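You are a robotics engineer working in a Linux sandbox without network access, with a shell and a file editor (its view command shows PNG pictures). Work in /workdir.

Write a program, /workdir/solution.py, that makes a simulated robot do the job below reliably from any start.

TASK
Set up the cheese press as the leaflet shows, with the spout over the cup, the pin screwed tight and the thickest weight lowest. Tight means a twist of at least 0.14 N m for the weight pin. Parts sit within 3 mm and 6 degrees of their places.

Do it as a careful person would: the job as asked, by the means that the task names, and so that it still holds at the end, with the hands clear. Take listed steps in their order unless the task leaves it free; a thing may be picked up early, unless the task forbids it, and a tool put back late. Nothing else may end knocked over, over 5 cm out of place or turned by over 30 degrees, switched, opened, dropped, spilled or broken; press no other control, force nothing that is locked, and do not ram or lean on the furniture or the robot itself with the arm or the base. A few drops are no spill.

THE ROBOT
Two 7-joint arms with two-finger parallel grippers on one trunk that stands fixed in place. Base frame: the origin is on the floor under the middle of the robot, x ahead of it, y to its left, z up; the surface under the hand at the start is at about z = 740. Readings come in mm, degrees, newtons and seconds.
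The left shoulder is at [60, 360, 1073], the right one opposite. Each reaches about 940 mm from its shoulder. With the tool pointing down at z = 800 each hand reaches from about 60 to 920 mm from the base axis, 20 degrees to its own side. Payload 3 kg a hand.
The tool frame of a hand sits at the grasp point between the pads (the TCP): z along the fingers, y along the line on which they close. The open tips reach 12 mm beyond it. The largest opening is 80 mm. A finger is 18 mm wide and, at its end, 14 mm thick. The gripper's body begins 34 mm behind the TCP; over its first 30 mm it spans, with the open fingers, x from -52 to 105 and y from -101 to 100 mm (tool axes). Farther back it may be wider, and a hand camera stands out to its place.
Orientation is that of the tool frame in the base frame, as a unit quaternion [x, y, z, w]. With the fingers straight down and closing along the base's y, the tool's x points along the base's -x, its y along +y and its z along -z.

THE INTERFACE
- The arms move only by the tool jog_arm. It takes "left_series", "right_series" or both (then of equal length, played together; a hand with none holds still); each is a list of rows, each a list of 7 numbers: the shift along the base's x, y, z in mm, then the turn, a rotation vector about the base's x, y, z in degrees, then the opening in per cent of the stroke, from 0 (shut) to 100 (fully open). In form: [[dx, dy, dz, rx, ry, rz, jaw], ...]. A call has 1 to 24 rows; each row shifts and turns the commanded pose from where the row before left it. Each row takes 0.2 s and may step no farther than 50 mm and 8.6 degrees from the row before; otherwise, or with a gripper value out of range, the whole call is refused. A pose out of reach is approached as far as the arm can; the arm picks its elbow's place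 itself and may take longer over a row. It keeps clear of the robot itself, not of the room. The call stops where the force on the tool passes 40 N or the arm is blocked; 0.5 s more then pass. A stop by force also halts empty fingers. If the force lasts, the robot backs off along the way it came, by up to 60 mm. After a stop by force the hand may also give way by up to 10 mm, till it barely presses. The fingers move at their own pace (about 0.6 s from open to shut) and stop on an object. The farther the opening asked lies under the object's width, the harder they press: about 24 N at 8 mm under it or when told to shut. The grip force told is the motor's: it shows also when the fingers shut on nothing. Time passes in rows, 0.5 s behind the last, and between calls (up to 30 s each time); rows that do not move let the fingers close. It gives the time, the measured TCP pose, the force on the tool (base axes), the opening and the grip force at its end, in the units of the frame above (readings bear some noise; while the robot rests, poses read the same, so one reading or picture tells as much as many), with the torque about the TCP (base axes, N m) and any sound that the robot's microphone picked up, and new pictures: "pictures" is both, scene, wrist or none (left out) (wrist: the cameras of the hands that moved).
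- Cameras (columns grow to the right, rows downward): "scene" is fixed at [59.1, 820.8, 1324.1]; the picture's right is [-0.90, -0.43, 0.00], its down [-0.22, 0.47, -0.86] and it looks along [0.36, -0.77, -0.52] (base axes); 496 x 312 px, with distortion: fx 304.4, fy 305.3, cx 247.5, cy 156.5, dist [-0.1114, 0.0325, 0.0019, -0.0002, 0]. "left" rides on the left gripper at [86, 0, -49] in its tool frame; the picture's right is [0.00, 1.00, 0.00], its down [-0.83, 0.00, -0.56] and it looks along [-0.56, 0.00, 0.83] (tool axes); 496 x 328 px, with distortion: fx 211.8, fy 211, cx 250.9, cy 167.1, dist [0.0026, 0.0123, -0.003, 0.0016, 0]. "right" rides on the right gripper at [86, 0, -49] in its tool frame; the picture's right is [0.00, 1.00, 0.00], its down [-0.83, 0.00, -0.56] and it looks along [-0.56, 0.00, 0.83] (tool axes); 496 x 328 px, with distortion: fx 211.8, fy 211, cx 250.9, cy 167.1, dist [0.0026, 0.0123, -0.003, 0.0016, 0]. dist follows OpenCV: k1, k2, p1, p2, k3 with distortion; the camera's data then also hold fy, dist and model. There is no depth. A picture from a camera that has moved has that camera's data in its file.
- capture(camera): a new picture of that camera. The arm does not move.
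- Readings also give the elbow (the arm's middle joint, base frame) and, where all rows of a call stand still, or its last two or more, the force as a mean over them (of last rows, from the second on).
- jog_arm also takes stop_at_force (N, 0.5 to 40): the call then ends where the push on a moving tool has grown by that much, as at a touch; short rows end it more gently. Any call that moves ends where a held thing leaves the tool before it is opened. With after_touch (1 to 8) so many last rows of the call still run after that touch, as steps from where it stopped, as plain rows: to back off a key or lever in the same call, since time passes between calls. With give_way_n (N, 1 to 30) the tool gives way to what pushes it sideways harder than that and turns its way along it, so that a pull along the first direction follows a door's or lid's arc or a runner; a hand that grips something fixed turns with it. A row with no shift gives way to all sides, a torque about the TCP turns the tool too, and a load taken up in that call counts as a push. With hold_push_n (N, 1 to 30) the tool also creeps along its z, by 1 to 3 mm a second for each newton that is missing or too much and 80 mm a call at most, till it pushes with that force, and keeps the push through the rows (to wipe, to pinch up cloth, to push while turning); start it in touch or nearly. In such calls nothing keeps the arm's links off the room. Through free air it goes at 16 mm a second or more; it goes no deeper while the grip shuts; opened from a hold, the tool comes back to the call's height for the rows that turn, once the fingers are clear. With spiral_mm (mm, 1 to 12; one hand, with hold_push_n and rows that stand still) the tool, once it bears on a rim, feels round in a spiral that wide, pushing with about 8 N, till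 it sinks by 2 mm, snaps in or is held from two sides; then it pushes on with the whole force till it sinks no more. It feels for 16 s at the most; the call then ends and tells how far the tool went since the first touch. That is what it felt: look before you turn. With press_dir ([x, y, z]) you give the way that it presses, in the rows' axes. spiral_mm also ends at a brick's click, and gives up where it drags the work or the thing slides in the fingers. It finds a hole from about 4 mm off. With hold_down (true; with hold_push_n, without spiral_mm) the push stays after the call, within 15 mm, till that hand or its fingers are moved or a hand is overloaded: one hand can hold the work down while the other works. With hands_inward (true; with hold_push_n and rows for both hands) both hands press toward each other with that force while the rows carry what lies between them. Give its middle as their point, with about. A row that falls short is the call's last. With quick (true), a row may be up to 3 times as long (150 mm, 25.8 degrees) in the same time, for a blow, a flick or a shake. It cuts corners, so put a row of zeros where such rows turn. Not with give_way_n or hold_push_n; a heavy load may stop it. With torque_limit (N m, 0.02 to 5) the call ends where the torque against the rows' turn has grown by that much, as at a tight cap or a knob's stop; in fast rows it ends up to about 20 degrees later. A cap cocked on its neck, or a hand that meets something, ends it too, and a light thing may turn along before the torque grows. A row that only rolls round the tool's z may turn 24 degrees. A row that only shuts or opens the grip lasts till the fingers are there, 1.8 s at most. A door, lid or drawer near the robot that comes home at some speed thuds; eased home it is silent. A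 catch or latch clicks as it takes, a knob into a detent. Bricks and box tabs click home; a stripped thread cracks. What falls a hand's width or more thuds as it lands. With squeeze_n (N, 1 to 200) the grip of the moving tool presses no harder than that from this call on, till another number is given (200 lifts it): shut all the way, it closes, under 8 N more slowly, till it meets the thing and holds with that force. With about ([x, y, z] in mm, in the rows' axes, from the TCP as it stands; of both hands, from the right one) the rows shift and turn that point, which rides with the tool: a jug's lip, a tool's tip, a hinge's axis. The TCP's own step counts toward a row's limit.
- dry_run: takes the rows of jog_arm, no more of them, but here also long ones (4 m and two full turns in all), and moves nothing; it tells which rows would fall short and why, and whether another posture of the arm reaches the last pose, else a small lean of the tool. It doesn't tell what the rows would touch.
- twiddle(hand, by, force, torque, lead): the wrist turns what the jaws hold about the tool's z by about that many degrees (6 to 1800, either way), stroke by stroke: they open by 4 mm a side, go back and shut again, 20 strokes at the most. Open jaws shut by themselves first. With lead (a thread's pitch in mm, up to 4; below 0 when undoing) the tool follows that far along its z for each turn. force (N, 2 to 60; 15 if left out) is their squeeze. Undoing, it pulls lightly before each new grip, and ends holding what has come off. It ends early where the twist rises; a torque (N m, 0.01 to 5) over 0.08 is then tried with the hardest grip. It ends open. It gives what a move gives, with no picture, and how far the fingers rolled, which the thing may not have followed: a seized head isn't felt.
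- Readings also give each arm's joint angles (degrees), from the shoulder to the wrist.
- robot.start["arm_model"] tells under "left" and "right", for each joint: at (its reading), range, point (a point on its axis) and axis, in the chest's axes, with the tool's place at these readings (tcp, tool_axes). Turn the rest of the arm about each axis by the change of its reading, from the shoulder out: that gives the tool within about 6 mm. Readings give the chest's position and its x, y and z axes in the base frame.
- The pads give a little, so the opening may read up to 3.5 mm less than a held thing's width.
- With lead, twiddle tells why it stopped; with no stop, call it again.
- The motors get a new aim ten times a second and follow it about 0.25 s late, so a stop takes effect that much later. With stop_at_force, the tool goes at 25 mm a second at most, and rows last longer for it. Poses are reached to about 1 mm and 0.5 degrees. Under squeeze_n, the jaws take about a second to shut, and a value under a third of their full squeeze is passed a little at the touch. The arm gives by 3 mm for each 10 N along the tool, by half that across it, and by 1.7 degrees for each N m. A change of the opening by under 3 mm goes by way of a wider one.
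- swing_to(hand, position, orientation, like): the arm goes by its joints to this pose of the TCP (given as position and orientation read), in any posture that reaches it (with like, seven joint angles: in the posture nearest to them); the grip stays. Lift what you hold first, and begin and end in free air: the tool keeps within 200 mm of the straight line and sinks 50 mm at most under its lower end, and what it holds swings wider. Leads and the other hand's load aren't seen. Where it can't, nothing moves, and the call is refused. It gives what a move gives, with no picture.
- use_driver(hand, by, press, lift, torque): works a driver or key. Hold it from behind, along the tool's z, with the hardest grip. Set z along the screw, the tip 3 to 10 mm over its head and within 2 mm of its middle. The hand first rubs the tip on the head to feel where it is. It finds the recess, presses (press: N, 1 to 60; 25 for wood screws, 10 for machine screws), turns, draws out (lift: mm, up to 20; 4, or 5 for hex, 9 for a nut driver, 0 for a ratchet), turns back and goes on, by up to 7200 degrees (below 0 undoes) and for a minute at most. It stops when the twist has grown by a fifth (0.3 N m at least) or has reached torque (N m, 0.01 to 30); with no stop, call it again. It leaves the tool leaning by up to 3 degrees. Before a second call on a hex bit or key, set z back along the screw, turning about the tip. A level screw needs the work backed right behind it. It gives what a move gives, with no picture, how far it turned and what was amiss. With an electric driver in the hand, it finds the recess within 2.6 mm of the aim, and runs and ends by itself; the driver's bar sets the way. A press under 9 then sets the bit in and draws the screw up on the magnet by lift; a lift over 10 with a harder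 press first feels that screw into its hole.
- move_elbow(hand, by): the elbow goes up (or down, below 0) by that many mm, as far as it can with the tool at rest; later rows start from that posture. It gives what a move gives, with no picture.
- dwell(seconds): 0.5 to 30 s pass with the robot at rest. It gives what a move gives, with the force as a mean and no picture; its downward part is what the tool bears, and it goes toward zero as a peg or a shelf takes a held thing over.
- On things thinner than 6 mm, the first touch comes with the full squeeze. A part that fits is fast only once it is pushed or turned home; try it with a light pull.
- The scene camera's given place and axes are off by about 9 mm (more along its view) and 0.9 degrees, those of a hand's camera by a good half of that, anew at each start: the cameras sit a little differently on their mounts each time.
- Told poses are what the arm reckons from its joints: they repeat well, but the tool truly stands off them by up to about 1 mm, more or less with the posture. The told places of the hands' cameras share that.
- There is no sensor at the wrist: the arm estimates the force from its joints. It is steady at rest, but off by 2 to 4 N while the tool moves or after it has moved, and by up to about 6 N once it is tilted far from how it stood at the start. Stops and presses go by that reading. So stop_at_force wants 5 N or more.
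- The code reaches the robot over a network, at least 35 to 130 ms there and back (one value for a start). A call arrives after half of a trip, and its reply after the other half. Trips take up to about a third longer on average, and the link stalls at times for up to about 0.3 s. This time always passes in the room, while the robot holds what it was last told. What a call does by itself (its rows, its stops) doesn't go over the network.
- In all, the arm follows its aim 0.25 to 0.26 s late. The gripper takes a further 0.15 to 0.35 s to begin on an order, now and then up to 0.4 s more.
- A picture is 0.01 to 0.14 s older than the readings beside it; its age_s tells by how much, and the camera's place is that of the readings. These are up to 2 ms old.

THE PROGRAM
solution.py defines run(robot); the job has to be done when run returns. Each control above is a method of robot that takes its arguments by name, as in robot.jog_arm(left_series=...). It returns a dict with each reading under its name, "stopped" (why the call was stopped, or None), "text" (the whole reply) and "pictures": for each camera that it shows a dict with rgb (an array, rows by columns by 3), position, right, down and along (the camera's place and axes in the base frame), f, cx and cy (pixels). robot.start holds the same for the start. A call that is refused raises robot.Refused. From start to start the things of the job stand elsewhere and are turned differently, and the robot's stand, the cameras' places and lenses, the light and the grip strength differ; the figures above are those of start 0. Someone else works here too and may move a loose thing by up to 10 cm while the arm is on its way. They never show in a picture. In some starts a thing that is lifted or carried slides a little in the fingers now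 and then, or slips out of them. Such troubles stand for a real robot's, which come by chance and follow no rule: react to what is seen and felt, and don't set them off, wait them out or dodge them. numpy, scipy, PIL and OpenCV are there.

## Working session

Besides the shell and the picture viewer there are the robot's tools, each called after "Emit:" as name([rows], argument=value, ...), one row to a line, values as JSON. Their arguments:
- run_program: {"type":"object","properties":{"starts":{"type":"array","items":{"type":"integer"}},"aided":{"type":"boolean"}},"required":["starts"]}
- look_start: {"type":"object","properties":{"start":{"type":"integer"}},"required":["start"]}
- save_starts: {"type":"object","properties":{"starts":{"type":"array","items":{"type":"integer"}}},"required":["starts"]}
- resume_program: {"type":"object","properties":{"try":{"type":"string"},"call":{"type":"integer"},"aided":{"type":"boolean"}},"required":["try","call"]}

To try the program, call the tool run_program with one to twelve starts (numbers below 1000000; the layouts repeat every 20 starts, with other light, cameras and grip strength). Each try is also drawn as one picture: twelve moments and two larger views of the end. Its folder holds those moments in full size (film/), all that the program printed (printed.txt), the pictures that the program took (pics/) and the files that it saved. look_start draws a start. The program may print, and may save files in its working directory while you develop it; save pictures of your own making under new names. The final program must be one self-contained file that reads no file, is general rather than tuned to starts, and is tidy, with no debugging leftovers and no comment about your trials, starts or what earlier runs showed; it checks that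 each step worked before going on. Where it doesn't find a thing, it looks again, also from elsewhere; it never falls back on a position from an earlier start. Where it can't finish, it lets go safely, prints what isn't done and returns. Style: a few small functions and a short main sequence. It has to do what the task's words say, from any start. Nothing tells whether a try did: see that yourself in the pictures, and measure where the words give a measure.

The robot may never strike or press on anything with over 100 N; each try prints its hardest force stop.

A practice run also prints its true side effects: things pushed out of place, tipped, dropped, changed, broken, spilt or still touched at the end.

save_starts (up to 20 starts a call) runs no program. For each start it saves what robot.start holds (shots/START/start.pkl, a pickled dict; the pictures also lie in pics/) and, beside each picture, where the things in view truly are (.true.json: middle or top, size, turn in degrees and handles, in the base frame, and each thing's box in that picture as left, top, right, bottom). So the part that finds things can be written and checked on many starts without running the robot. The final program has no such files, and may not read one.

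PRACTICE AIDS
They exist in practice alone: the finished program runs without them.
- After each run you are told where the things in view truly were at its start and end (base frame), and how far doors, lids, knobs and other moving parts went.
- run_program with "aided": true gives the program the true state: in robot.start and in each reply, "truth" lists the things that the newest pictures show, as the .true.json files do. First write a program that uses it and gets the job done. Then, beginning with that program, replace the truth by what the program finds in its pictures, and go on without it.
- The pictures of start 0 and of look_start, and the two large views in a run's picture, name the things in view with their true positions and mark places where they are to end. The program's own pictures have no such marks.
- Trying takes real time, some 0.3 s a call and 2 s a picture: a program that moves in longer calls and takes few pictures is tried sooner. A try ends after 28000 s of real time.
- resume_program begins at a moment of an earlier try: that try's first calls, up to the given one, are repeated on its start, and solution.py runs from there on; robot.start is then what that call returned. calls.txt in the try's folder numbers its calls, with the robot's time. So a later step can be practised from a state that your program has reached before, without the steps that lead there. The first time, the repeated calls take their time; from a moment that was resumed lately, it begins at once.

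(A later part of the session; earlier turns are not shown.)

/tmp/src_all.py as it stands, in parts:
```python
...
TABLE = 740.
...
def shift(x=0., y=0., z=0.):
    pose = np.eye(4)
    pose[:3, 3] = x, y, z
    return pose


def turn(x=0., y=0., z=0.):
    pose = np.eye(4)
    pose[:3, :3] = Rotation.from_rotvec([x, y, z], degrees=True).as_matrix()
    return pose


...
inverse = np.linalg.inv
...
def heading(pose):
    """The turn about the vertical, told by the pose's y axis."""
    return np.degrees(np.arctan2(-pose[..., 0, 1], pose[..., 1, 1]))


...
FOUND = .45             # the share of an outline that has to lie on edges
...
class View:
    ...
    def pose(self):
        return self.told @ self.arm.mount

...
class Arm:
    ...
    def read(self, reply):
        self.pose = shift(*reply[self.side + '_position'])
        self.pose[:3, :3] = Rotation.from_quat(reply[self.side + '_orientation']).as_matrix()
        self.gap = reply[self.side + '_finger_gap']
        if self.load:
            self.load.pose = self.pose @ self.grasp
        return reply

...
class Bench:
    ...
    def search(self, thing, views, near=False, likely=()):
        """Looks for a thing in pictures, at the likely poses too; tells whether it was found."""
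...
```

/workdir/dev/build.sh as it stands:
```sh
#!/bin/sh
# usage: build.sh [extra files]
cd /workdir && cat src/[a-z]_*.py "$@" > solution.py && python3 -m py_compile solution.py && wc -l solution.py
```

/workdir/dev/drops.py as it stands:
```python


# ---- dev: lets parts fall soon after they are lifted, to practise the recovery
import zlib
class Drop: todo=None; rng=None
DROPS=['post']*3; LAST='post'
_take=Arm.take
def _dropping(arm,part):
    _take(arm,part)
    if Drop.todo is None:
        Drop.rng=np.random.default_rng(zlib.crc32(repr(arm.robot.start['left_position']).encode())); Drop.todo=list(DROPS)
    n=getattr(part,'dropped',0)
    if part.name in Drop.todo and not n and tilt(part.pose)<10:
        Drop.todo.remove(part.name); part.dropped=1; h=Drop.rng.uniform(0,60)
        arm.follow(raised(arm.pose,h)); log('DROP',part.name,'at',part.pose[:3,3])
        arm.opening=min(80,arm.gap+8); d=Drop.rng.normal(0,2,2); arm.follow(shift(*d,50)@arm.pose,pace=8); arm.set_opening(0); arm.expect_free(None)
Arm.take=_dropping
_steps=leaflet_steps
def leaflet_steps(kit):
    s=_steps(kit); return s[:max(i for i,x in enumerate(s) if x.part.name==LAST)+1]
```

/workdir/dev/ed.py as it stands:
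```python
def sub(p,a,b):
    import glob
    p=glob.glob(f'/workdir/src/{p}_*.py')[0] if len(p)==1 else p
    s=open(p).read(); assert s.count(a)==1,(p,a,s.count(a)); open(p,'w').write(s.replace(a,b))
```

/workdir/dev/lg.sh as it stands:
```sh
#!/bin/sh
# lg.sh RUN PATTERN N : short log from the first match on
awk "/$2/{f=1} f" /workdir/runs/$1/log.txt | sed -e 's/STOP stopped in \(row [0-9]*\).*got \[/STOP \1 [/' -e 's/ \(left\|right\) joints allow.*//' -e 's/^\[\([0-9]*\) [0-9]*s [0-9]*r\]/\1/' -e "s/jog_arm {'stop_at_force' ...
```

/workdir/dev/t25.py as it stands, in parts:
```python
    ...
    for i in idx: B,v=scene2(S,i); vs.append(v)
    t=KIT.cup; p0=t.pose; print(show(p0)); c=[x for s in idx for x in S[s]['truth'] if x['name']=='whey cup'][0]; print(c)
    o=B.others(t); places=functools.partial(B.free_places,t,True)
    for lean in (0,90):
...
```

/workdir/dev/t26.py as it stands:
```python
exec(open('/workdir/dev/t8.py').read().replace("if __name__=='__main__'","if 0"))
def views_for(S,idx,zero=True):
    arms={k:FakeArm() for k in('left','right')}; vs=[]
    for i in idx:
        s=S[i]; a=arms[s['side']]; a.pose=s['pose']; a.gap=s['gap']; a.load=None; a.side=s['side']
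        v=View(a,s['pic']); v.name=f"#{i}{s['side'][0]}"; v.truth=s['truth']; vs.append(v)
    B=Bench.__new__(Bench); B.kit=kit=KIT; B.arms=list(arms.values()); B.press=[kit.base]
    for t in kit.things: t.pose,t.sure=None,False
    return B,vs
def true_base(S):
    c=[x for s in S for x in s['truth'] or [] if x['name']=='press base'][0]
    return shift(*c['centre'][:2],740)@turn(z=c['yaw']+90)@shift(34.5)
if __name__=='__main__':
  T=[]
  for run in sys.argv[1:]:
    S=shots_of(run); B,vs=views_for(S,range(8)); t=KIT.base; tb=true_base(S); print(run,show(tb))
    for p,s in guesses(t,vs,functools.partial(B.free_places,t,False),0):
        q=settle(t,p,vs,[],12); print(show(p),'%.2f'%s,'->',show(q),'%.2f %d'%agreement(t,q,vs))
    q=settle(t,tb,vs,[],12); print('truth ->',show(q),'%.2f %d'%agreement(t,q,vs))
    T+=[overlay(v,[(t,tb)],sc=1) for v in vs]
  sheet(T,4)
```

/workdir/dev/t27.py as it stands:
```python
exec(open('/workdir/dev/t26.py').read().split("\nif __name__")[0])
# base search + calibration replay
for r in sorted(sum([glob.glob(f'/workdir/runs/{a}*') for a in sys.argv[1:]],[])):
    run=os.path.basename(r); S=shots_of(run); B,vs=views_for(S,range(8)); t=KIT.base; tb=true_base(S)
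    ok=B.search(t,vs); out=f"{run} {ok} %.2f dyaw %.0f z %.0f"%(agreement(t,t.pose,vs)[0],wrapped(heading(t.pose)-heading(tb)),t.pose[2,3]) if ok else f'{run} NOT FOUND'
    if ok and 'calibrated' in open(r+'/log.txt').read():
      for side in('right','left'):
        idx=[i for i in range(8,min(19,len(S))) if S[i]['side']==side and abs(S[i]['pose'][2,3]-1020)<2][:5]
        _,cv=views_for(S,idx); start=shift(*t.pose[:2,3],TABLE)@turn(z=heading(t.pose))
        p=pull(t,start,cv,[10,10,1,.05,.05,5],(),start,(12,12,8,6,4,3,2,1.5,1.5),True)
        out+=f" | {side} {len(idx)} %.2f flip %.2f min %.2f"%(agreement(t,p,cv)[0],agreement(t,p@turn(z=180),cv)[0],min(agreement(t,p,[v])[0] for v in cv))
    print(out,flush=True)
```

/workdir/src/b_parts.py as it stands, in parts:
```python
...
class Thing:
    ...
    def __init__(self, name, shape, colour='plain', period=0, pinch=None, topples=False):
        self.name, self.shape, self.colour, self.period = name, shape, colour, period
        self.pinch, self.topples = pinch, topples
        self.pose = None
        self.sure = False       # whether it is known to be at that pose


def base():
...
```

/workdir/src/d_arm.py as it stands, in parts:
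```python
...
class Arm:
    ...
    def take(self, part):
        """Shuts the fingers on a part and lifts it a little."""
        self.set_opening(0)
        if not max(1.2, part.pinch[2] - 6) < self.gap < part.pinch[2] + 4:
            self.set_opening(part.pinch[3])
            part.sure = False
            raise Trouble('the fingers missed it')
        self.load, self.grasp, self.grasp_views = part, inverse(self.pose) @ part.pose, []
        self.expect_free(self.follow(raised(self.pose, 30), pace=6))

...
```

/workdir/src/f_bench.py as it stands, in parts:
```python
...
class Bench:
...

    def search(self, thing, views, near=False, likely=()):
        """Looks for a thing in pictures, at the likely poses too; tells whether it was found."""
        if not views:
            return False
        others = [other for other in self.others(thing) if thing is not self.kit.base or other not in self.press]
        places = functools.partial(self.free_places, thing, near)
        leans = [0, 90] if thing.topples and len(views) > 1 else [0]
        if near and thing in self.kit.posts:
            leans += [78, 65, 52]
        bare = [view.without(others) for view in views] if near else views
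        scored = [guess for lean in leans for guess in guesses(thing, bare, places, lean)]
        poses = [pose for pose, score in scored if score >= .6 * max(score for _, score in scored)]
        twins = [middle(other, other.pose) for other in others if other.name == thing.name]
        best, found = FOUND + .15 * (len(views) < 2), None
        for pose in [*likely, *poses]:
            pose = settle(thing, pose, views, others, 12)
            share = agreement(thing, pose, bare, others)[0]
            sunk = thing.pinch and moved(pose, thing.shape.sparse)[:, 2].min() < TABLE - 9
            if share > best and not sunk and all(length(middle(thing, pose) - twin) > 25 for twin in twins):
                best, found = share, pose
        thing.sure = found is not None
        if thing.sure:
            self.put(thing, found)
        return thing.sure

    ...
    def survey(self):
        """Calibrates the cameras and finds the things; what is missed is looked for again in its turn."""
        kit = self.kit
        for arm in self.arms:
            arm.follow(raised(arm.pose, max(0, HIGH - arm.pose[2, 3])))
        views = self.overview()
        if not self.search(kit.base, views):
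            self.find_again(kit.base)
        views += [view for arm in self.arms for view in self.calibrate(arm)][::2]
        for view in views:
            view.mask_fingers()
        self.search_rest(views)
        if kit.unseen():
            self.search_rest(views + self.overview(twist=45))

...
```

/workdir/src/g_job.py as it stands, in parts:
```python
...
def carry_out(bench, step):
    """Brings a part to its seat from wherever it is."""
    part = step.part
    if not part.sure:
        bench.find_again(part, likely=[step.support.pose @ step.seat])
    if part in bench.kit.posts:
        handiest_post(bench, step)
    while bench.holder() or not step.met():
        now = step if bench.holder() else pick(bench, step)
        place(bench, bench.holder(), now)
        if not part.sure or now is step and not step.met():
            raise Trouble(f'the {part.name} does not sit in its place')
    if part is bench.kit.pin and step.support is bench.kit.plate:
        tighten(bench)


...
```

```bash
cd /workdir && python3 - <<'EOF'
s=open('dev/t27.py').read()
s=s.replace("      for side in","      p0=t.pose\n      for side in").replace("start=shift(*t.pose[:2,3],TABLE)@turn(z=heading(t.pose))","start=shift(*p0[:2,3],TABLE)@turn(z=heading(p0))")
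open('dev/t27.py','w').write(s)
EOF
export OMP_NUM_THREADS=1; (python3 dev/t27.py 018 016 > /tmp/a.txt &  python3 dev/t27.py 017 015 > /tmp/b.txt; wait); cat /tmp/a.txt /tmp/b.txt
```

```text
016_start40 True 0.71 dyaw 0 z 744 | right 4 0.91 flip 0.75 min 0.88 | left 4 0.90 flip 0.75 min 0.89
016_start42 True 0.68 dyaw -0 z 727 | right 4 0.84 flip 0.72 min 0.70 | left 4 0.86 flip 0.73 min 0.83
016_start43 True 0.67 dyaw -0 z 742 | right 4 0.85 flip 0.71 min 0.75 | left 2 0.89 flip 0.69 min 0.88
016_start44 True 0.61 dyaw 1 z 740 | right 3 0.81 flip 0.67 min 0.75 | left 2 0.86 flip 0.67 min 0.83
016_start45 True 0.68 dyaw 0 z 741 | right 4 0.89 flip 0.74 min 0.84 | left 3 0.91 flip 0.76 min 0.87
016_start47 True 0.51 dyaw -2 z 740 | right 4 0.86 flip 0.74 min 0.79 | left 4 0.85 flip 0.71 min 0.83
016_start49 True 0.59 dyaw -1 z 731 | right 4 0.83 flip 0.68 min 0.79 | left 3 0.81 flip 0.68 min 0.77
016_start53 True 0.66 dyaw 0 z 738 | right 4 0.86 flip 0.71 min 0.84 | left 2 0.84 flip 0.67 min 0.82
016_start54 True 0.67 dyaw 0 z 737 | right 4 0.85 flip 0.70 min 0.78 | left 3 0.84 flip 0.68 min 0.83
016_start56 True 0.63 dyaw -1 z 732 | right 4 0.84 flip 0.69 min 0.75 | left 3 0.88 flip 0.73 min 0.83
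018_start60 True 0.70 dyaw -0 z 733 | right 4 0.91 flip 0.74 min 0.87 | left 4 0.90 flip 0.76 min 0.87
018_start61 True 0.63 dyaw -1 z 730 | right 4 0.83 flip 0.71 min 0.75 | left 3 0.91 flip 0.73 min 0.89
018_start62 True 0.72 dyaw -0 z 734 | right 4 0.81 flip 0.70 min 0.69 | left 3 0.84 flip 0.71 min 0.82
018_start63 True 0.68 dyaw -2 z 729
018_start64 True 0.58 dyaw 1 z 736 | right 3 0.83 flip 0.69 min 0.79 | left 2 0.89 flip 0.70 min 0.87
018_start65 True 0.72 dyaw 1 z 748 | right 4 0.81 flip 0.67 min 0.76 | left 2 0.89 flip 0.74 min 0.88
015_start12 True 0.57 dyaw 0 z 741 | right 4 0.84 flip 0.69 min 0.76 | left 3 0.89 flip 0.72 min 0.88
015_start20 True 0.69 dyaw -0 z 745 | right 4 0.88 flip 0.73 min 0.86 | left 4 0.91 flip 0.75 min 0.89
015_start22 True 0.56 dyaw 0 z 745 | right 4 0.82 flip 0.70 min 0.69 | left 4 0.90 flip 0.76 min 0.88
015_start23 True 0.62 dyaw 0 z 734 | right 4 0.85 flip 0.70 min 0.72 | left 2 0.88 flip 0.69 min 0.87
015_start24 True 0.68 dyaw 1 z 737 | right 3 0.88 flip 0.74 min 0.85 | left 2 0.86 flip 0.67 min 0.85
015_start25 True 0.72 dyaw 0 z 739 | right 4 0.83 flip 0.68 min 0.79 | left 2 0.93 flip 0.76 min 0.92
015_start27 True 0.64 dyaw 0 z 737 | right 4 0.89 flip 0.76 min 0.81 | left 4 0.87 flip 0.73 min 0.86
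015_start29 True 0.68 dyaw -0 z 740 | right 4 0.82 flip 0.68 min 0.78 | left 3 0.88 flip 0.71 min 0.85
015_start31 True 0.67 dyaw -1 z 737 | right 4 0.88 flip 0.74 min 0.85 | left 3 0.85 flip 0.73 min 0.82
015_start35 True 0.65 dyaw 0 z 740 | right 4 0.85 flip 0.71 min 0.79 | left 2 0.91 flip 0.71 min 0.88
017_start21 True 0.63 dyaw -0 z 745 | right 4 0.80 flip 0.69 min 0.72 | left 2 0.89 flip 0.70 min 0.88
017_start26 True 0.68 dyaw -0 z 738 | right 4 0.82 flip 0.71 min 0.78 | left 4 0.89 flip 0.74 min 0.86
017_start28 True 0.66 dyaw -0 z 744 | right 3 0.84 flip 0.70 min 0.80 | left 2 0.90 flip 0.70 min 0.89
017_start30 True 0.73 dyaw -0 z 742 | right 4 0.88 flip 0.71 min 0.83 | left 4 0.88 flip 0.75 min 0.87
017_start32 True 0.62 dyaw 1 z 734 | right 4 0.87 flip 0.72 min 0.77 | left 2 0.88 flip 0.68 min 0.86
017_start33 True 0.70 dyaw 0 z 741 | right 4 0.87 flip 0.72 min 0.84 | left 2 0.90 flip 0.71 min 0.88
017_start34 True 0.68 dyaw -0 z 742 | right 3 0.80 flip 0.65 min 0.75 | left 3 0.90 flip 0.73 min 0.88
017_start36 True 0.59 dyaw -0 z 750 | right 4 0.85 flip 0.70 min 0.73 | left 3 0.80 flip 0.64 min 0.77
017_start37 True 0.66 dyaw -1 z 735 | right 4 0.89 flip 0.73 min 0.85 | left 4 0.91 flip 0.75 min 0.87
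017_start38 True 0.70 dyaw -0 z 743 | right 4 0.86 flip 0.72 min 0.79 | left 3 0.92 flip 0.77 min 0.90
017_start39 True 0.54 dyaw 3 z 737 | right 3 0.84 flip 0.68 min 0.79 | left 2 0.90 flip 0.69 min 0.87
017_start47 True 0.50 dyaw -1 z 739 | right 4 0.87 flip 0.75 min 0.80 | left 4 0.84 flip 0.71 min 0.82
```

```bash
cd /workdir && cat > /tmp/e1.py <<'EOF'
exec(open('/workdir/dev/ed.py').read())
sub('f','''    def search(self, thing, views, near=False, likely=()):
''','''    def search(self, thing, views, near=False, likely=(), enough=FOUND):
''')
sub('f',"best, found = FOUND + .15 * (len(views) < 2), None","best, found = enough + .15 * (len(views) < 2), None")
sub('f',"        if not self.search(kit.base, views):\n","        if not self.search(kit.base, views, enough=.3):         # the cameras don't agree well as yet\n")
sub('b','''        self.sure = False       # whether it is known to be at that pose
''','''        self.sure = False       # whether it is known to be at that pose
        self.origins = []       # the poses from which it was taken up
''')
sub('d','''        self.load, self.grasp, self.grasp_views = part, inverse(self.pose) @ part.pose, []
''','''        part.origins.append(part.pose)
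        self.load, self.grasp, self.grasp_views = part, inverse(self.pose) @ part.pose, []
''')
sub('g',"likely=[step.support.pose @ step.seat])","likely=[step.support.pose @ step.seat, *part.origins])")
sub('dev/drops.py',"DROPS=['post']*3; LAST='post'","DROPS=['cup','tray','mould','follower','pusher','plate','pin','thick weight','medium weight','thin weight']; LAST='thin weight'; SHARE=.5")
sub('dev/drops.py',"Drop.todo=list(DROPS)","Drop.todo=[d for d in DROPS if Drop.rng.random()<SHARE]")
EOF
python3 /tmp/e1.py; sh dev/build.sh dev/hooks.py dev/drops.py
```

```text
1466 solution.py
```

Emit:
run_program(starts=[61,63,66,68,70,73,76,79], aided=true)

```text
start 61: the program ran to its end; ended at 1272 s after 613 calls; force stops 0; side effects: none; picture: runs/019_start61/film.png
truly, at the start (base frame, mm): press base middle [573.0, -31.0, 767.0], turned -88.0 degrees; guide post middle [668.0, -196.0, 834.0], turned -91.0 degrees; guide post middle [666.0, -251.0, 834.0], turned -91.0 degrees; guide post middle [665.0, -306.0, 834.0], turned -91.0 degrees; guide post middle [664.0, -361.0, 834.0], turned -91.0 degrees; drip tray middle [467.0, 154.0, 758.0], turned 86.0 degrees; filled cheese mould middle [524.0, 410.0, 788.0], turned -156.0 degrees; mould follower middle [557.0, -208.0, 765.0], turned -91.0 degrees; pusher block middle [532.0, -452.0, 768.0], turned -67.0 degrees; press plate middle [647.0, 206.0, 780.0], turned -92.0 degrees; thick weight middle [467.0, -299.0, 763.0], turned -17.0 degrees; medium weight middle [402.0, -126.0, 754.0], turned -104.0 degrees; thin weight middle [373.0, -314.0, 754.0], turned 79.0 degrees; whey cup middle [441.0, -442.0, 769.0], turned -54.0 degrees; weight pin middle [701.0, -521.0, 752.0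], turned -177.0 degrees; parts board middle [559.0, 254.0, 748.0], turned -92.0 degrees
truly, at the end (base frame, mm): press base middle [573.0, -31.0, 767.0], turned -88.0 degrees; guide post middle [650.0, 47.0, 854.0], turned -100.0 degrees; guide post middle [654.0, -103.0, 854.0], turned -100.0 degrees; guide post middle [560.0, 44.0, 854.0], turned -100.0 degrees; guide post middle [564.0, -106.0, 854.0], turned -61.0 degrees; drip tray middle [589.0, -30.0, 800.0], turned -88.0 degrees; filled cheese mould middle [608.0, -30.0, 834.0], turned 86.0 degrees; press plate middle [606.0, -30.0, 922.0], turned -88.0 degrees; thick weight middle [606.0, -29.0, 928.0], turned 4.0 degrees; medium weight middle [606.0, -30.0, 952.0], turned -147.0 degrees; thin weight middle [606.0, -31.0, 967.0], turned 102.0 degrees; whey cup middle [503.0, -34.0, 765.0], turned -38.0 degrees; weight pin middle [606.0, -30.0, 962.0], turned -76.0 degrees
cup: it slipped out of the fingers
tray: it slipped out of the fingers
mould: it slipped out of the fingers
follower: it slipped out of the fingers
plate: it slipped out of the fingers
The press is set up.

start 63: the program ran to its end; ended at 1100 s after 496 calls; force stops 0; side effects: none; picture: runs/019_start63/film.png
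truly, at the start (base frame, mm): press base middle [668.0, -32.0, 767.0], turned -90.0 degrees; guide post middle [767.0, -202.0, 834.0], turned -90.0 degrees; guide post middle [767.0, -257.0, 834.0], turned -90.0 degrees; guide post middle [767.0, -312.0, 834.0], turned -90.0 degrees; guide post middle [767.0, -367.0, 834.0], turned -90.0 degrees; drip tray middle [520.0, 180.0, 758.0], turned 132.0 degrees; filled cheese mould middle [494.0, 385.0, 788.0], turned 121.0 degrees; mould follower middle [678.0, -239.0, 765.0], turned 6.0 degrees; pusher block middle [594.0, -502.0, 765.0], turned 179.0 degrees; press plate middle [729.0, 203.0, 780.0], turned -94.0 degrees; thick weight middle [657.0, -344.0, 763.0], turned -12.0 degrees; medium weight middle [483.0, -158.0, 756.0], turned -108.0 degrees; thin weight middle [470.0, -384.0, 754.0], turned 83.0 degrees; whey cup middle [458.0, -291.0, 766.0], turned -83.0 degrees; weight pin middle [910.0, -439.0, 769.0], turned -142.0 degrees; parts board middle [642.0, -322.0, 754.0], turned -90.0 degrees
truly, at the end (base frame, mm): press base middle [668.0, -32.0, 767.0], turned -90.0 degrees; guide post middle [747.0, 43.0, 854.0], turned -102.0 degrees; guide post middle [747.0, -107.0, 854.0], turned -101.0 degrees; guide post middle [657.0, 43.0, 854.0], turned -99.0 degrees; guide post middle [657.0, -107.0, 854.0], turned -56.0 degrees; drip tray middle [684.0, -31.0, 800.0], turned -90.0 degrees; filled cheese mould middle [702.0, -32.0, 834.0], turned 64.0 degrees; mould follower middle [702.0, -32.0, 866.0], turned 86.0 degrees; press plate middle [702.0, -32.0, 922.0], turned -91.0 degrees; thick weight middle [702.0, -32.0, 928.0], turned 17.0 degrees; medium weight middle [703.0, -33.0, 952.0], turned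 172.0 degrees; thin weight middle [703.0, -32.0, 967.0], turned 157.0 degrees; whey cup middle [598.0, -33.0, 765.0], turned -87.0 degrees; weight pin middle [702.0, -32.0, 962.0], turned -112.0 degrees
tray: it slipped out of the fingers
tray: the tray does not sit in its place
tray: the tray is out of reach
tray: the tray is out of reach
tray: the tray is out of reach
plate: it slipped out of the fingers
The press is set up.

start 66: the program ran to its end; ended at 1086 s after 542 calls; force stops 0; side effects: none; picture: runs/019_start66/film.png
truly, at the start (base frame, mm): press base middle [470.0, -128.0, 767.0], turned -1.0 degrees; guide post middle [617.0, -302.0, 834.0], turned -90.0 degrees; guide post middle [617.0, -357.0, 834.0], turned -90.0 degrees; guide post middle [617.0, -412.0, 834.0], turned -90.0 degrees; guide post middle [617.0, -467.0, 834.0], turned -90.0 degrees; drip tray middle [419.0, 91.0, 758.0], turned -7.0 degrees; filled cheese mould middle [493.0, 310.0, 788.0], turned -179.0 degrees; mould follower middle [686.0, -648.0, 757.0], turned 131.0 degrees; pusher block middle [470.0, -284.0, 768.0], turned 86.0 degrees; press plate middle [598.0, 144.0, 780.0], turned -84.0 degrees; thick weight middle [345.0, -499.0, 763.0], turned 95.0 degrees; medium weight middle [435.0, -401.0, 757.0], turned 61.0 degrees; thin weight middle [425.0, -648.0, 746.0], turned 107.0 degrees; whey cup middle [564.0, -387.0, 769.0], turned -107.0 degrees; weight pin middle [706.0, -425.0, 769.0], turned -138.0 degrees; parts board middle [504.0, 180.0, 748.0], turned -84.0 degrees
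truly, at the end (base frame, mm): press base middle [470.0, -128.0, 767.0], turned -1.0 degrees; guide post middle [397.0, -47.0, 854.0], turned -80.0 degrees; guide post middle [547.0, -51.0, 854.0], turned -103.0 degrees; guide post middle [395.0, -137.0, 854.0], turned -13.0 degrees; guide post middle [545.0, -141.0, 854.0], turned -58.0 degrees; drip tray middle [471.0, -112.0, 800.0], turned -1.0 degrees; filled cheese mould middle [472.0, -94.0, 834.0], turned -140.0 degrees; mould follower middle [472.0, -94.0, 866.0], turned 149.0 degrees; pusher block middle [472.0, -93.0, 879.0], turned 45.0 degrees; press plate middle [470.0, -95.0, 922.0], turned 179.0 degrees; thick weight middle [469.0, -96.0, 928.0], turned 154.0 degrees; medium weight middle [470.0, -95.0, 952.0], turned 100.0 degrees; thin weight middle [469.0, -95.0, 967.0], turned -164.0 degrees; whey cup middle [469.0, -198.0, 765.0], turned -28.0 degrees; weight pin middle [469.0, -95.0, 962.0], turned -110.0 degrees; parts board middle [492.0, -422.0, 754.0], turned -90.0 degrees
tray: it slipped out of the fingers
plate: it slipped out of the fingers
pin: it slipped out of the fingers
medium weight: it slipped out of the fingers
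The press is set up.

start 68: the program ran to its end; ended at 1184 s after 570 calls; force stops 0; side effects: none; picture: runs/019_start68/film.png
truly, at the start (base frame, mm): press base middle [670.0, 32.0, 767.0], turned -87.0 degrees; guide post middle [767.0, -152.0, 834.0], turned -90.0 degrees; guide post middle [767.0, -207.0, 834.0], turned -90.0 degrees; guide post middle [767.0, -262.0, 834.0], turned -90.0 degrees; guide post middle [767.0, -317.0, 834.0], turned -90.0 degrees; drip tray middle [538.0, 273.0, 758.0], turned 57.0 degrees; filled cheese mould middle [588.0, 485.0, 788.0], turned -62.0 degrees; mould follower middle [883.0, -322.0, 757.0], turned 123.0 degrees; pusher block middle [607.0, -144.0, 768.0], turned 75.0 degrees; press plate middle [725.0, 278.0, 780.0], turned -96.0 degrees; thick weight middle [459.0, -441.0, 760.0], turned 27.0 degrees; medium weight middle [497.0, 51.0, 749.0], turned 58.0 degrees; thin weight middle [738.0, -478.0, 746.0], turned -1.0 degrees; whey cup middle [828.0, -496.0, 761.0], turned 27.0 degrees; weight pin middle [626.0, -482.0, 752.0], turned -180.0 degrees; parts board middle [640.0, 332.0, 748.0], turned -96.0 degrees
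truly, at the end (base frame, mm): press base middle [670.0, 32.0, 767.0], turned -87.0 degrees; guide post middle [745.0, 111.0, 854.0], turned -98.0 degrees; guide post middle [753.0, -39.0, 854.0], turned -98.0 degrees; guide post middle [655.0, 106.0, 854.0], turned -97.0 degrees; guide post middle [664.0, -44.0, 854.0], turned -76.0 degrees; drip tray middle [687.0, 32.0, 800.0], turned -87.0 degrees; filled cheese mould middle [705.0, 33.0, 834.0], turned -140.0 degrees; press plate middle [704.0, 34.0, 922.0], turned -87.0 degrees; thick weight middle [703.0, 34.0, 928.0], turned 25.0 degrees; medium weight middle [704.0, 34.0, 952.0], turned 66.0 degrees; thin weight middle [704.0, 34.0, 967.0], turned 112.0 degrees; whey cup middle [601.0, 27.0, 765.0], turned 46.0 degrees; weight pin middle [704.0, 34.0, 962.0], turned 51.0 degrees
cup: it slipped out of the fingers
tray: it slipped out of the fingers
follower: it slipped out of the fingers
The press is set up.

start 70: the program ran to its end; ended at 1469 s after 697 calls; force stops 0; side effects: none; picture: runs/019_start70/film.png
truly, at the start (base frame, mm): press base middle [432.0, -31.0, 767.0], turned -177.0 degrees; guide post middle [617.0, -202.0, 834.0], turned -90.0 degrees; guide post middle [617.0, -257.0, 834.0], turned -90.0 degrees; guide post middle [617.0, -312.0, 834.0], turned -90.0 degrees; guide post middle [617.0, -367.0, 834.0], turned -90.0 degrees; drip tray middle [413.0, 186.0, 758.0], turned 14.0 degrees; filled cheese mould middle [347.0, 389.0, 788.0], turned 54.0 degrees; mould follower middle [694.0, -373.0, 761.0], turned -78.0 degrees; pusher block middle [481.0, -557.0, 760.0], turned -63.0 degrees; press plate middle [602.0, 301.0, 778.0], turned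 81.0 degrees; thick weight middle [324.0, -443.0, 763.0], turned 159.0 degrees; medium weight middle [369.0, -236.0, 757.0], turned -4.0 degrees; thin weight middle [430.0, -360.0, 754.0], turned -172.0 degrees; whey cup middle [596.0, -452.0, 769.0], turned -95.0 degrees; weight pin middle [706.0, -489.0, 769.0], turned -96.0 degrees; parts board middle [492.0, -322.0, 754.0], turned -90.0 degrees
truly, at the end (base frame, mm): press base middle [432.0, -31.0, 767.0], turned -177.0 degrees; guide post middle [511.0, -107.0, 854.0], turned -99.0 degrees; guide post middle [361.0, -114.0, 854.0], turned -99.0 degrees; guide post middle [506.0, -17.0, 854.0], turned -96.0 degrees; guide post middle [356.0, -24.0, 854.0], turned -54.0 degrees; drip tray middle [432.0, -47.0, 800.0], turned -177.0 degrees; filled cheese mould middle [433.0, -65.0, 834.0], turned -23.0 degrees; pusher block middle [433.0, -65.0, 879.0], turned -35.0 degrees; press plate middle [433.0, -65.0, 922.0], turned 3.0 degrees; thick weight middle [433.0, -64.0, 928.0], turned -148.0 degrees; medium weight middle [433.0, -65.0, 952.0], turned -26.0 degrees; thin weight middle [434.0, -65.0, 967.0], turned -134.0 degrees; weight pin middle [433.0, -65.0, 962.0], turned -172.0 degrees
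cup: it slipped out of the fingers
post: it slipped out of the fingers
follower: it slipped out of the fingers
pin: it slipped out of the fingers
pin: the pin is not seen screwed home
thick weight: it slipped out of the fingers
medium weight: it slipped out of the fingers
thin weight: it slipped out of the fingers
The press is set up.

start 73: the program ran to its end; ended at 1063 s after 512 calls; force stops 0; side effects: none; picture: runs/019_start73/film.png
truly, at the start (base frame, mm): press base middle [568.0, -82.0, 767.0], turned -90.0 degrees; guide post middle [667.0, -252.0, 834.0], turned -90.0 degrees; guide post middle [667.0, -307.0, 834.0], turned -90.0 degrees; guide post middle [667.0, -362.0, 834.0], turned -90.0 degrees; guide post middle [667.0, -417.0, 834.0], turned -90.0 degrees; drip tray middle [450.0, 127.0, 758.0], turned 49.0 degrees; filled cheese mould middle [529.0, 324.0, 788.0], turned 117.0 degrees; mould follower middle [557.0, -267.0, 765.0], turned -90.0 degrees; pusher block middle [497.0, -568.0, 760.0], turned 141.0 degrees; press plate middle [673.0, 154.0, 780.0], turned -91.0 degrees; thick weight middle [411.0, -462.0, 763.0], turned 47.0 degrees; medium weight middle [592.0, -445.0, 757.0], turned -84.0 degrees; thin weight middle [437.0, -372.0, 754.0], turned -90.0 degrees; whey cup middle [585.0, -557.0, 765.0], turned 155.0 degrees; weight pin middle [499.0, -350.0, 777.0], turned 53.0 degrees; parts board middle [542.0, 208.0, 748.0], turned -90.0 degrees
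truly, at the end (base frame, mm): press base middle [568.0, -82.0, 767.0], turned -90.0 degrees; guide post middle [647.0, -6.0, 854.0], turned -101.0 degrees; guide post middle [557.0, -7.0, 854.0], turned -101.0 degrees; guide post middle [558.0, -157.0, 854.0], turned -79.0 degrees; guide post middle [648.0, -156.0, 854.0], turned -34.0 degrees; drip tray middle [585.0, -81.0, 800.0], turned -90.0 degrees; filled cheese mould middle [603.0, -82.0, 834.0], turned 4.0 degrees; press plate middle [603.0, -81.0, 922.0], turned -90.0 degrees; thick weight middle [604.0, -81.0, 928.0], turned 87.0 degrees; medium weight middle [604.0, -81.0, 952.0], turned -49.0 degrees; thin weight middle [604.0, -81.0, 967.0], turned -65.0 degrees; whey cup middle [498.0, -83.0, 765.0], turned -121.0 degrees; weight pin middle [603.0, -81.0, 962.0], turned 79.0 degrees; parts board middle [542.0, -372.0, 754.0], turned -90.0 degrees
tray: it slipped out of the fingers
pusher: it slipped out of the fingers
pin: it slipped out of the fingers
The press is set up.

start 76: the program ran to its end; ended at 1239 s after 636 calls; force stops 0; side effects: none; picture: runs/019_start76/film.png
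truly, at the start (base frame, mm): press base middle [668.0, -32.0, 767.0], turned -90.0 degrees; guide post middle [767.0, -202.0, 834.0], turned -90.0 degrees; guide post middle [767.0, -257.0, 834.0], turned -90.0 degrees; guide post middle [767.0, -312.0, 834.0], turned -90.0 degrees; guide post middle [767.0, -367.0, 834.0], turned -90.0 degrees; drip tray middle [563.0, 167.0, 758.0], turned -86.0 degrees; filled cheese mould middle [579.0, 351.0, 788.0], turned -1.0 degrees; mould follower middle [892.0, -349.0, 757.0], turned -86.0 degrees; pusher block middle [659.0, -281.0, 768.0], turned -86.0 degrees; press plate middle [789.0, 280.0, 779.0], turned -179.0 degrees; thick weight middle [523.0, -539.0, 755.0], turned 130.0 degrees; medium weight middle [509.0, -212.0, 757.0], turned -177.0 degrees; thin weight middle [584.0, -307.0, 754.0], turned 9.0 degrees; whey cup middle [693.0, -557.0, 761.0], turned 107.0 degrees; weight pin middle [723.0, -162.0, 777.0], turned 75.0 degrees; parts board middle [634.0, 257.0, 748.0], turned -86.0 degrees
truly, at the end (base frame, mm): press base middle [667.0, -32.0, 767.0], turned -90.0 degrees; guide post middle [747.0, -107.0, 854.0], turned -79.0 degrees; guide post middle [747.0, 43.0, 854.0], turned -102.0 degrees; guide post middle [657.0, 43.0, 854.0], turned -101.0 degrees; guide post middle [657.0, -107.0, 854.0], turned -56.0 degrees; drip tray middle [684.0, -33.0, 800.0], turned -90.0 degrees; filled cheese mould middle [701.0, -33.0, 834.0], turned -67.0 degrees; mould follower middle [701.0, -33.0, 866.0], turned 4.0 degrees; pusher block middle [701.0, -34.0, 879.0], turned -92.0 degrees; press plate middle [701.0, -33.0, 922.0], turned 90.0 degrees; thick weight middle [700.0, -33.0, 928.0], turned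 175.0 degrees; medium weight middle [701.0, -33.0, 952.0], turned -171.0 degrees; thin weight middle [701.0, -33.0, 967.0], turned 29.0 degrees; whey cup middle [598.0, -33.0, 765.0], turned 127.0 degrees; weight pin middle [701.0, -33.0, 962.0], turned 39.0 degrees
cup: it slipped out of the fingers
mould: it slipped out of the fingers
follower: it slipped out of the fingers
pusher: it slipped out of the fingers
plate: it slipped out of the fingers
pin: it slipped out of the fingers
medium weight: it slipped out of the fingers
thin weight: it slipped out of the fingers
The press is set up.

start 79: the program ran to its end; ended at 1188 s after 590 calls; force stops 0; side effects: none; picture: runs/019_start79/film.png
truly, at the start (base frame, mm): press base middle [594.0, 27.0, 767.0], turned -89.0 degrees; guide post middle [717.0, -152.0, 834.0], turned -90.0 degrees; guide post middle [717.0, -207.0, 834.0], turned -90.0 degrees; guide post middle [717.0, -262.0, 834.0], turned -90.0 degrees; guide post middle [717.0, -317.0, 834.0], turned -90.0 degrees; drip tray middle [534.0, 254.0, 758.0], turned -85.0 degrees; filled cheese mould middle [473.0, 399.0, 788.0], turned -89.0 degrees; mould follower middle [607.0, -167.0, 765.0], turned -90.0 degrees; pusher block middle [570.0, -487.0, 760.0], turned -179.0 degrees; press plate middle [695.0, 426.0, 776.0], turned 174.0 degrees; thick weight middle [696.0, -482.0, 755.0], turned -94.0 degrees; medium weight middle [577.0, -266.0, 757.0], turned 158.0 degrees; thin weight middle [426.0, -292.0, 754.0], turned -66.0 degrees; whey cup middle [541.0, -415.0, 769.0], turned -13.0 degrees; weight pin middle [638.0, -383.0, 777.0], turned -128.0 degrees; parts board middle [592.0, -272.0, 754.0], turned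 -90.0 degrees
truly, at the end (base frame, mm): press base middle [594.0, 27.0, 767.0], turned -89.0 degrees; guide post middle [672.0, 104.0, 854.0], turned -100.0 degrees; guide post middle [675.0, -46.0, 854.0], turned -100.0 degrees; guide post middle [582.0, 102.0, 854.0], turned -89.0 degrees; guide post middle [585.0, -48.0, 854.0], turned -56.0 degrees; drip tray middle [610.0, 27.0, 800.0], turned -89.0 degrees; filled cheese mould middle [628.0, 28.0, 834.0], turned 139.0 degrees; pusher block middle [628.0, 27.0, 879.0], turned -70.0 degrees; press plate middle [629.0, 28.0, 922.0], turned 91.0 degrees; thick weight middle [629.0, 28.0, 928.0], turned -45.0 degrees; medium weight middle [630.0, 28.0, 952.0], turned -176.0 degrees; thin weight middle [629.0, 28.0, 967.0], turned -40.0 degrees; whey cup middle [525.0, 26.0, 765.0], turned 18.0 degrees; weight pin middle [629.0, 28.0, 962.0], turned -92.0 degrees
mould: it slipped out of the fingers
follower: it slipped out of the fingers
pusher: it slipped out of the fingers
plate: it slipped out of the fingers
plate: it slipped out of the fingers
medium weight: it slipped out of the fingers
thin weight: it slipped out of the fingers
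The press is set up.
```

```bash
cd /workdir; python3 dev/end.py 019; sh dev/lg.sh 019_start63 "STEP tray" 60
```

```text
019_start61 cup 1.2 tray 0.6/y0 mould 0.6 follower 0.6 block 1.3 plate 1.5/y0 pin 1.5 thick 1.7 medium 1.5 thin 1.9 posts 0.3,1.1,0.4,1.2
019_start63 cup 1.4 tray 1.1/y0 mould 0.5 follower 0.5 block 0.5 plate 0.5/y-1 pin 0.5 thick 0.5 medium 1.1 thin 0.5 posts 0.5,0.5,0.5,0.5
019_start66 cup 1.0 tray 0.9/y0 mould 1.5 follower 1.5 block 1.5 plate 1.6/y0 pin 2.2 thick 3.0 medium 1.6 thin 2.2 posts 0.6/t1,1.3,0.3,1.2
019_start68 cup 1.4 tray 1.0/y0 mould 1.0 follower 1.9 block 1.9 plate 0.5/y0 pin 0.5 thick 1.5 medium 0.5 thin 0.5 posts 0.5,0.4,0.7,0.8
019_start70 cup 0.4 tray 1.0/y0 mould 0.9 follower 0.9 block 0.9 plate 0.9/y0 pin 0.9 thick 1.7 medium 0.9 thin 0.5 posts 0.5,0.4,0.5,0.7
019_start73 cup 1.4 tray 1.1/y0 mould 0.5 follower 0.5 block 1.8 plate 1.1/y0 pin 1.1 thick 1.8 medium 1.8 thin 1.8 posts 1.1,0.5,0.5,1.1
019_start76 cup 1.0 tray 1.1/y0 mould 1.1 follower 1.1 block 2.1 plate 1.1/y0 pin 1.1 thick 1.8 medium 1.1 thin 1.1 posts 0.5,0.5,0.5,0.5
019_start79 cup 0.2 tray 0.6/y0 mould 0.6 follower 0.8 block 0.8 plate 0.6/y0 pin 0.6 thick 0.6 medium 1.6 thin 0.6 posts 0.6,0.6,0.3,0.3
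164 STEP tray (robot calls took 502r)
164  plan tray direct right pitch 10
166   #42 confirm tray True [505.5 168.7 749.7] h-137.6 t0.1 d [-1.   1.4  0.9] 0.87 1623 err=[-1.2  0.8  1.2] tilt 0 yaw 0.4
170   #43 confirm tray True [505.5 168.8 749.5] h-137.6 t0.1 d [ 0.1  0.1 -0.1] 0.88 1976 err=[-1.2  1.   1. ] tilt 0 yaw 0.4
174   took tray 3.6
175 DROP tray at [505.4 169.  837.8]
177 PRINT tray: it slipped out of the fingers
187   search tray 3 True [502.8 166.3 747.4] h-136.5 t3.9 0.76 2177 err=[-1.4 -0.7 -1.4] tilt 0 yaw -0.5
187  plan tray direct right pitch 10
192   #47 confirm tray True [502.5 167.8 749.2] h-135.8 t0.1 d [-0.3  1.4  1.8] 0.87 1698 err=[-1.6  0.3  0.7] tilt 0 yaw 0.2
196   #48 confirm tray True [502.4 168.  749.6] h-135.8 t0.1 d [-0.2  0.2  0.4] 0.87 1983 err=[-1.7  0.6  1.1] tilt 0 yaw 0.2
200   took tray 3.2
203   #49 inhand tray d [ 0.2 -0.7  0.8] [ 1.  -0.1 -2.7] 0.84 1664 err=[-0.3 -0.9  0.2] tilt 2 yaw -0.7
203   #49 confirm base True [701.3 -31.7 740.1] h0.0 t0.1 d [ 0.1 -0.  -0.2] 0.91 1715 err=[-0.9  0.3  0.1] tilt 0 yaw 0.0
207   #50 inhand tray d [-0.  -0.2 -1.1] [ 0.3  0.  -0.1] 0.50 1665 err=[-0.1 -0.6  0.8] tilt 0 yaw -0.2
207   #50 confirm base True [701.3 -31.8 740. ] h-0.0 t0.1 d [-0.  -0.1 -0.1] 0.81 1225 err=[-0.9  0.2  0.1] tilt 0 yaw -0.0
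210   #51 inhand tray d [ 0.1 -0.  -0.1] [ 0.  -0.   0.1] 0.53 1653 err=[ 0.1 -1.4  1. ] tilt 0 yaw -0.3
210   #51 confirm base True [701.1 -31.8 739.8] h-0.0 t0.2 d [-0.2 -0.1 -0.2] 0.77 1222 err=[-1.   0.1 -0.1] tilt 0 yaw -0.0
213    f6 STOP row 8 [758.4, -16.5, 810.0] F [-1.3, -0.7, -0.5] T [0.0, -0.08, 0.1] gap 3.2
213   inserted True off [1.1 0.  2.4] F [-1.3, -0.7, -0.5]
217   #52 confirm tray True [701.6 -28.7 790. ] h2.5 t2.5 d [-0.9  3.5 -2.1] 0.70 945 err=[1.  0.6 0.3] tilt 0 yaw 2.5
217   #52 confirm base True [701.1 -31.7 739.9] h-0.1 t0.3 d [0.  0.1 0.1] 0.81 1258 err=[-1.   0.3  0.1] tilt 0 yaw -0.1
217  placed tray [0.2 3.1 0.1] h2.5 t2.3 False
217 PRINT tray: the tray does not sit in its place
218 PRINT tray: the tray is out of reach
219 PRINT tray: the tray is out of reach
219 PRINT tray: the tray is out of reach
219 STEP mould (robot calls took 710r)
219  plan mould direct left pitch 0
224   #53 confirm mould True [494.4 383.4 747.3] h-0.0 t0.0 d [ 0.4 -0.1 -0.5] 0.81 712 err=[ 0.4 -1.6 -0.7] tilt 0
228   #54 confirm mould True [494.3 383.7 747.7] h-0.0 t0.0 d [-0.1  0.4  0.4] 0.88 1031 err=[ 0.3 -1.3 -0.3] tilt 0
231   #55 confirm mould True [494.2 383.9 747.9] h0.0 t0.0 d [-0.1  0.2  0.2] 0.89 1175 err=[ 0.2 -1.1 -0.1] tilt 0
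235   took mould 4.9
238   #56 inhand mould d [-0.9  0.2  0. ] [ 0.   0.  -1.3] 0.88 1207 err=[-0.1 -1.6  0.4] tilt 0
238   #56 confirm base True [701.4 -33.3 739. ] h-0.2 t0.3 d [ 0.2 -1.6 -0.9] 0.78 1043 err=[-0.8 -1.3 -0.8] tilt 0 yaw -0.2
242   #57 inhand mould d [1.2 1.2 0.3] [ 0.1 -0.  -0. ] 0.92 1182 err=[ 0.3 -0.9  0.4] tilt 0
242   #57 confirm base True [701.8 -33.2 738.9] h-0.1 t0.2 d [ 0.4  0.1 -0.2] 0.82 1156 err=[-0.4 -1.2 -1. ] tilt 0 yaw -0.1
245   #58 inhand mould d [ 0.1 -0.2  0.1] [ 0.  -0.1 -0.3] 0.73 1185 err=[ 0.3 -1.8 -0.2] tilt 0
245   #58 confirm base True [701.9 -33.2 739.3] h0.0 t0.2 d [0.1 0.  0.4] 0.82 1313 err=[-0.3 -1.2 -0.6] tilt 0 yaw 0.0
249   inserted True off [-0.3  0.5  1.2] F [2.5, -2.1, -1.1]
253   #59 confirm mould True [701.6 -33.  794. ] h-55.0 t0.0 d [-0.3 -0.2  0.1] 0.83 1066 err=[-0.4 -2.   0. ] tilt 0
253   #59 confirm base True [701.6 -33.3 739.1] h-0.1 t0.2 d [-0.2 -0.1 -0.2] 0.75 1134 err=[-0.5 -1.2 -0.8] tilt 0 yaw -0.1
253  placed mould [-0.3  0.2  1.5] h-54.9 t0.2 True
253 STEP follower (robot calls took 850r)
253  plan follower direct right pitch 0
258   #60 confirm follower True [ 677.7 -238.5  747.6] h0.0 t0.0 d [ 0.3  0.6 -1.3] 0.89 489 err=[-0.3  0.5 -0.4] tilt 0
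262   #61 confirm follower True [ 677.7 -238.2  747.9] h0.0 t0.0 d [-0.   0.2  0.3] 0.89 702 err=[-0.3  0.8 -0.1] tilt 0
266   took follower 23.5
269   #62 inhand follower d [-0.4  0.7  0.5] [-0.4 -0.3 -0. ] 0.80 608 err=[-0.7  0.4 -0.5] tilt 0
269   #62 confirm mould True [701.  -31.6 794.3] h-55.0 t0.0 d [-0.6  1.5  0.2] 0.84 608 err=[-1.  -0.5  0.3] tilt 0
273   #63 inhand follower d [-0.   0.   0.1] [ 0.2  0.  -0. ] 0.75 598 err=[-1.   0.9 -0.8] tilt 0
273   #63 confirm mould True [700.8 -31.7 794.4] h-55.0 t0.0 d [-0.2 -0.1  0.1] 0.81 630 err=[-1.2 -0.7  0.4] tilt 0
277   inserted True off [ 0.   0.4 -0.9] F [-0.8, 0.0, 2.0]
281   #64 confirm follower True [701.1 -32.7 849.2] h80.3 t0.0 d [ 0.4 -1.4  0.6] 0.71 349 err=[-0.9 -0.7  0.2] tilt 0
281   #64 confirm mould True [701.  -31.7 794.2] h-55.0 t0.0 d [ 0.2  0.  -0.2] 0.87 874 err=[-1.   0.3  0.2] tilt 0
281  placed follower [ 0.9 -0.5 -0.1] h135.3 t0.0 True
281 STEP pusher (robot calls took 929r)
281  plan pusher direct right pitch 10
285   #65 confirm pusher True [ 594.3 -497.6  744.6] h0.1 t13.3 d [-0.3  0.9  0.1] 0.91 401 err=[ 0.4 -0.2 -0.9] tilt 14
288   #66 confirm pusher True [ 594.4 -497.4  745.2] h0.1 t13.2 d [0.1 0.2 0.5] 0.91 490 err=[ 0.5 -0.  -0.4] tilt 14
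```

```bash
cd /workdir && awk '/STEP pin/{f=1} /STEP thick/{f=0} f' runs/019_start70/log.txt | sed -e 's/^\[\([0-9]*\) [0-9]*s [0-9]*r\]/\1/' | grep -v "inhand" | cut -c1-260 | tail -42
```

```text
447   #109 confirm pin True [ 717.2 -494.   751.8] h156.2 t89.8 d [ 0.6 -0.3  0. ] 0.70 260 err=[-0.3  0.4 -0.1] tilt 90
450   #110 confirm pin True [ 717.2 -494.1  752.1] h156.6 t90.4 d [ 0.  -0.1  0.3] 0.72 352 err=[-0.1  0.4 -0.1] tilt 90
454   took pin 22.9
458   #111 confirm board True [491.5 259.6 739.9] h-0.1 t0.0 d [0. 0. 0.] 0.69 1079 err=[-0.5  1.6 -4.1] tilt 0 yaw -0.1
462   #112 confirm board True [491.5 259.6 739.9] h-0.1 t0.0 d [0. 0. 0.] 0.61 673 err=[-0.5  1.6 -4.1] tilt 0 yaw -0.1
465   inserted True off [ 0.3  0.1 -1.6] F [-0.9, -0.5, 0.3]
469   #113 confirm pin True [373.1 262.7 761.2] h-179.5 t90.1 d [ 0.4  2.8 -0.1] 0.74 286 err=[ 0.1 -0.   1.1] tilt 90
469   #113 confirm board True [491.5 259.6 739.9] h-0.1 t0.0 d [0. 0. 0.] 0.33 1050 err=[-0.5  1.6 -4.1] tilt 0 yaw -0.1
469  placed pin [1.7 3.  0.6] h179.8 t0.6 True
482   #118 confirm pin True [373.2 264.2 760.7] h-179.7 t90.5 d [ 0.1  1.5 -0.4] 0.69 231 err=[0.2 1.3 0.5] tilt 90
482  plan pin direct left pitch 42
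485   #119 confirm pin True [373.3 265.2 760.8] h179.7 t90.5 d [0.1 1.  0. ] 0.71 200 err=[0.3 2.  0.5] tilt 90
488   #120 confirm pin True [373.5 265.1 759.1] h179.4 t88.2 d [ 0.2 -0.  -1.7] 0.72 276 err=[ 0.5  2.  -0.1] tilt 90
488   approach again
488  plan pin direct left pitch 42
491   #121 confirm pin True [373.4 264.7 759.1] h179.9 t88.4 d [-0.1 -0.5  0.1] 0.78 195 err=[ 0.4  1.7 -0.1] tilt 90
494   #122 confirm pin True [373.3 264.7 759.2] h179.5 t88.6 d [-0.  -0.   0.1] 0.62 277 err=[ 0.3  1.5 -0.1] tilt 90
498   took pin 23.3
501   #123 confirm plate True [433.9 -64.3 898.8] h-87.4 t0.1 d [-0.3 -0.5  0.1] 0.85 908 err=[-0.   0.7 -0.2] tilt 0 yaw -0.4
504   #124 confirm plate True [434.  -64.3 898.8] h-87.3 t0.1 d [ 0. -0. -0.] 0.72 1168 err=[-0.   0.7 -0.2] tilt 0 yaw -0.3
507   inserted True off [-0.3  0.3  1.5] F [-0.1, 1.8, 3.3]
511   #125 confirm pin True [433.7 -63.5 940.7] h77.7 t0.1 d [0.  0.7 0.4] 0.81 346 err=[-0.3  0.5  0.7] tilt 0
511   #125 confirm plate True [433.7 -63.8 898.8] h-87.4 t0.1 d [-0.3  0.5  0.1] 0.89 650 err=[-0.3  0.2 -0.2] tilt 0 yaw -0.4
511  placed pin [-0.3 -0.   1.9] h165.1 t0.1 True
516   #126 confirm plate True [433.2 -63.7 898.6] h-87.4 t0.2 d [-0.5  0.  -0.3] 0.91 959 err=[-0.8  0.2 -0.4] tilt 0 yaw -0.4
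519   #127 confirm plate True [433.4 -63.8 898.5] h-87.4 t0.2 d [ 0.3 -0.  -0. ] 0.89 1033 err=[-0.5  0.2 -0.5] tilt 0 yaw -0.4
522    twiddle {'hand': 'right', 'by': 1800, 'force': 20, 'torque': 0.3, 'lead': 1.25} STOP None [432.0, -62.9, 980.2] F [-2.2, -0.6, -2.4] T [0.16, -0.26, 0.15] gap 37.4 fingers rolled: 990.0 | strokes: 7
523    twiddle {'hand': 'right', 'by': 1800, 'force': 20, 'torque': 0.3, 'lead': 1.25} STOP None [432.5, -63.3, 977.2] F [-0.4, 0.6, -0.1] T [-0.07, -0.14, -0.13] gap 37.4 fingers rolled: 910.0 | strokes: 6
524    twiddle {'hand': 'right', 'by': 1800, 'force': 20, 'torque': 0.3, 'lead': 1.25} STOP the twist at the wrist rose to the torque asked for [433.3, -64.0, 977.1] F [-1.3, -0.3, 0.9] T [0.18, -0.28, -0.12] gap 37.4 fingers rolled: 267.0 | strokes: 4 | stopp
527   #128 confirm base True [432.8 -65.  739.2] h-87.3 t0.3 d [-0.3 -1.2 -0.2] 0.90 455 err=[-0.7  0.1 -0.7] tilt 0 yaw -0.3
527   #128 confirm plate True [430.5 -64.4 900.8] h-89.9 t0.2 d [-2.6  0.6  2.5] 0.67 1338 err=[-2.5  0.6  1.8] tilt 0 yaw 0.1
527   #128 confirm pin True [433.6 -63.2 931.6] h-89.9 t0.0 d [ 3.1  1.3 -2.3] 0.83 212 err=[ 0.6  1.8 -1.4] tilt 0
527 PRINT pin: the pin is not seen screwed home
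530   #129 confirm plate True [432.9 -64.2 898.8] h-90.0 t0.2 d [ 2.5  0.2 -2.1] 0.88 993 err=[-0.   0.8 -0.2] tilt 0 yaw 0.0
533   #130 confirm plate True [432.8 -64.2 898.6] h-90.0 t0.1 d [-0.1 -0.1 -0.2] 0.89 1079 err=[-0.1  0.7 -0.4] tilt 0 yaw 0.0
536    twiddle {'hand': 'right', 'by': 1800, 'force': 20, 'torque': 0.3, 'lead': 1.25} STOP the twist at the wrist rose to the torque asked for [433.3, -63.7, 970.9] F [-1.6, -0.1, -1.3] T [0.18, -0.1, 0.03] gap 37.4 fingers rolled: 34.0 | strokes: 2 | stopped
539   #131 confirm base True [432.7 -65.3 739.1] h-87.2 t0.3 d [-0.1 -0.3 -0.1] 0.89 535 err=[-0.9 -0.2 -0.8] tilt 0 yaw -0.2
539   #131 confirm plate True [431.9 -65.  899.3] h-89.8 t0.1 d [-0.8 -0.4  0.8] 0.75 1354 err=[-1.1 -0.   0.3] tilt 0 yaw 0.2
539   #131 confirm pin True [433.5 -63.7 931.6] h-89.8 t0.0 d [ 1.5  1.3 -0.7] 0.80 213 err=[ 0.5  1.3 -1.4] tilt 0
546   #132 confirm base True [433.  -65.4 739.1] h-87.2 t0.3 d [ 0.3 -0.1  0. ] 0.92 540 err=[-0.5 -0.2 -0.7] tilt 0 yaw -0.2
546   #132 confirm plate True [433.4 -64.5 898.8] h-87.2 t0.1 d [ 0.4  0.9 -0.5] 0.79 1307 err=[ 0.4  0.4 -0.2] tilt 0 yaw -0.2
546   #132 confirm pin True [434.2 -63.4 931.8] h-87.2 t0.0 d [ 0.8  1.2 -0.1] 0.79 249 err=[ 1.2  1.6 -1.2] tilt 0
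```

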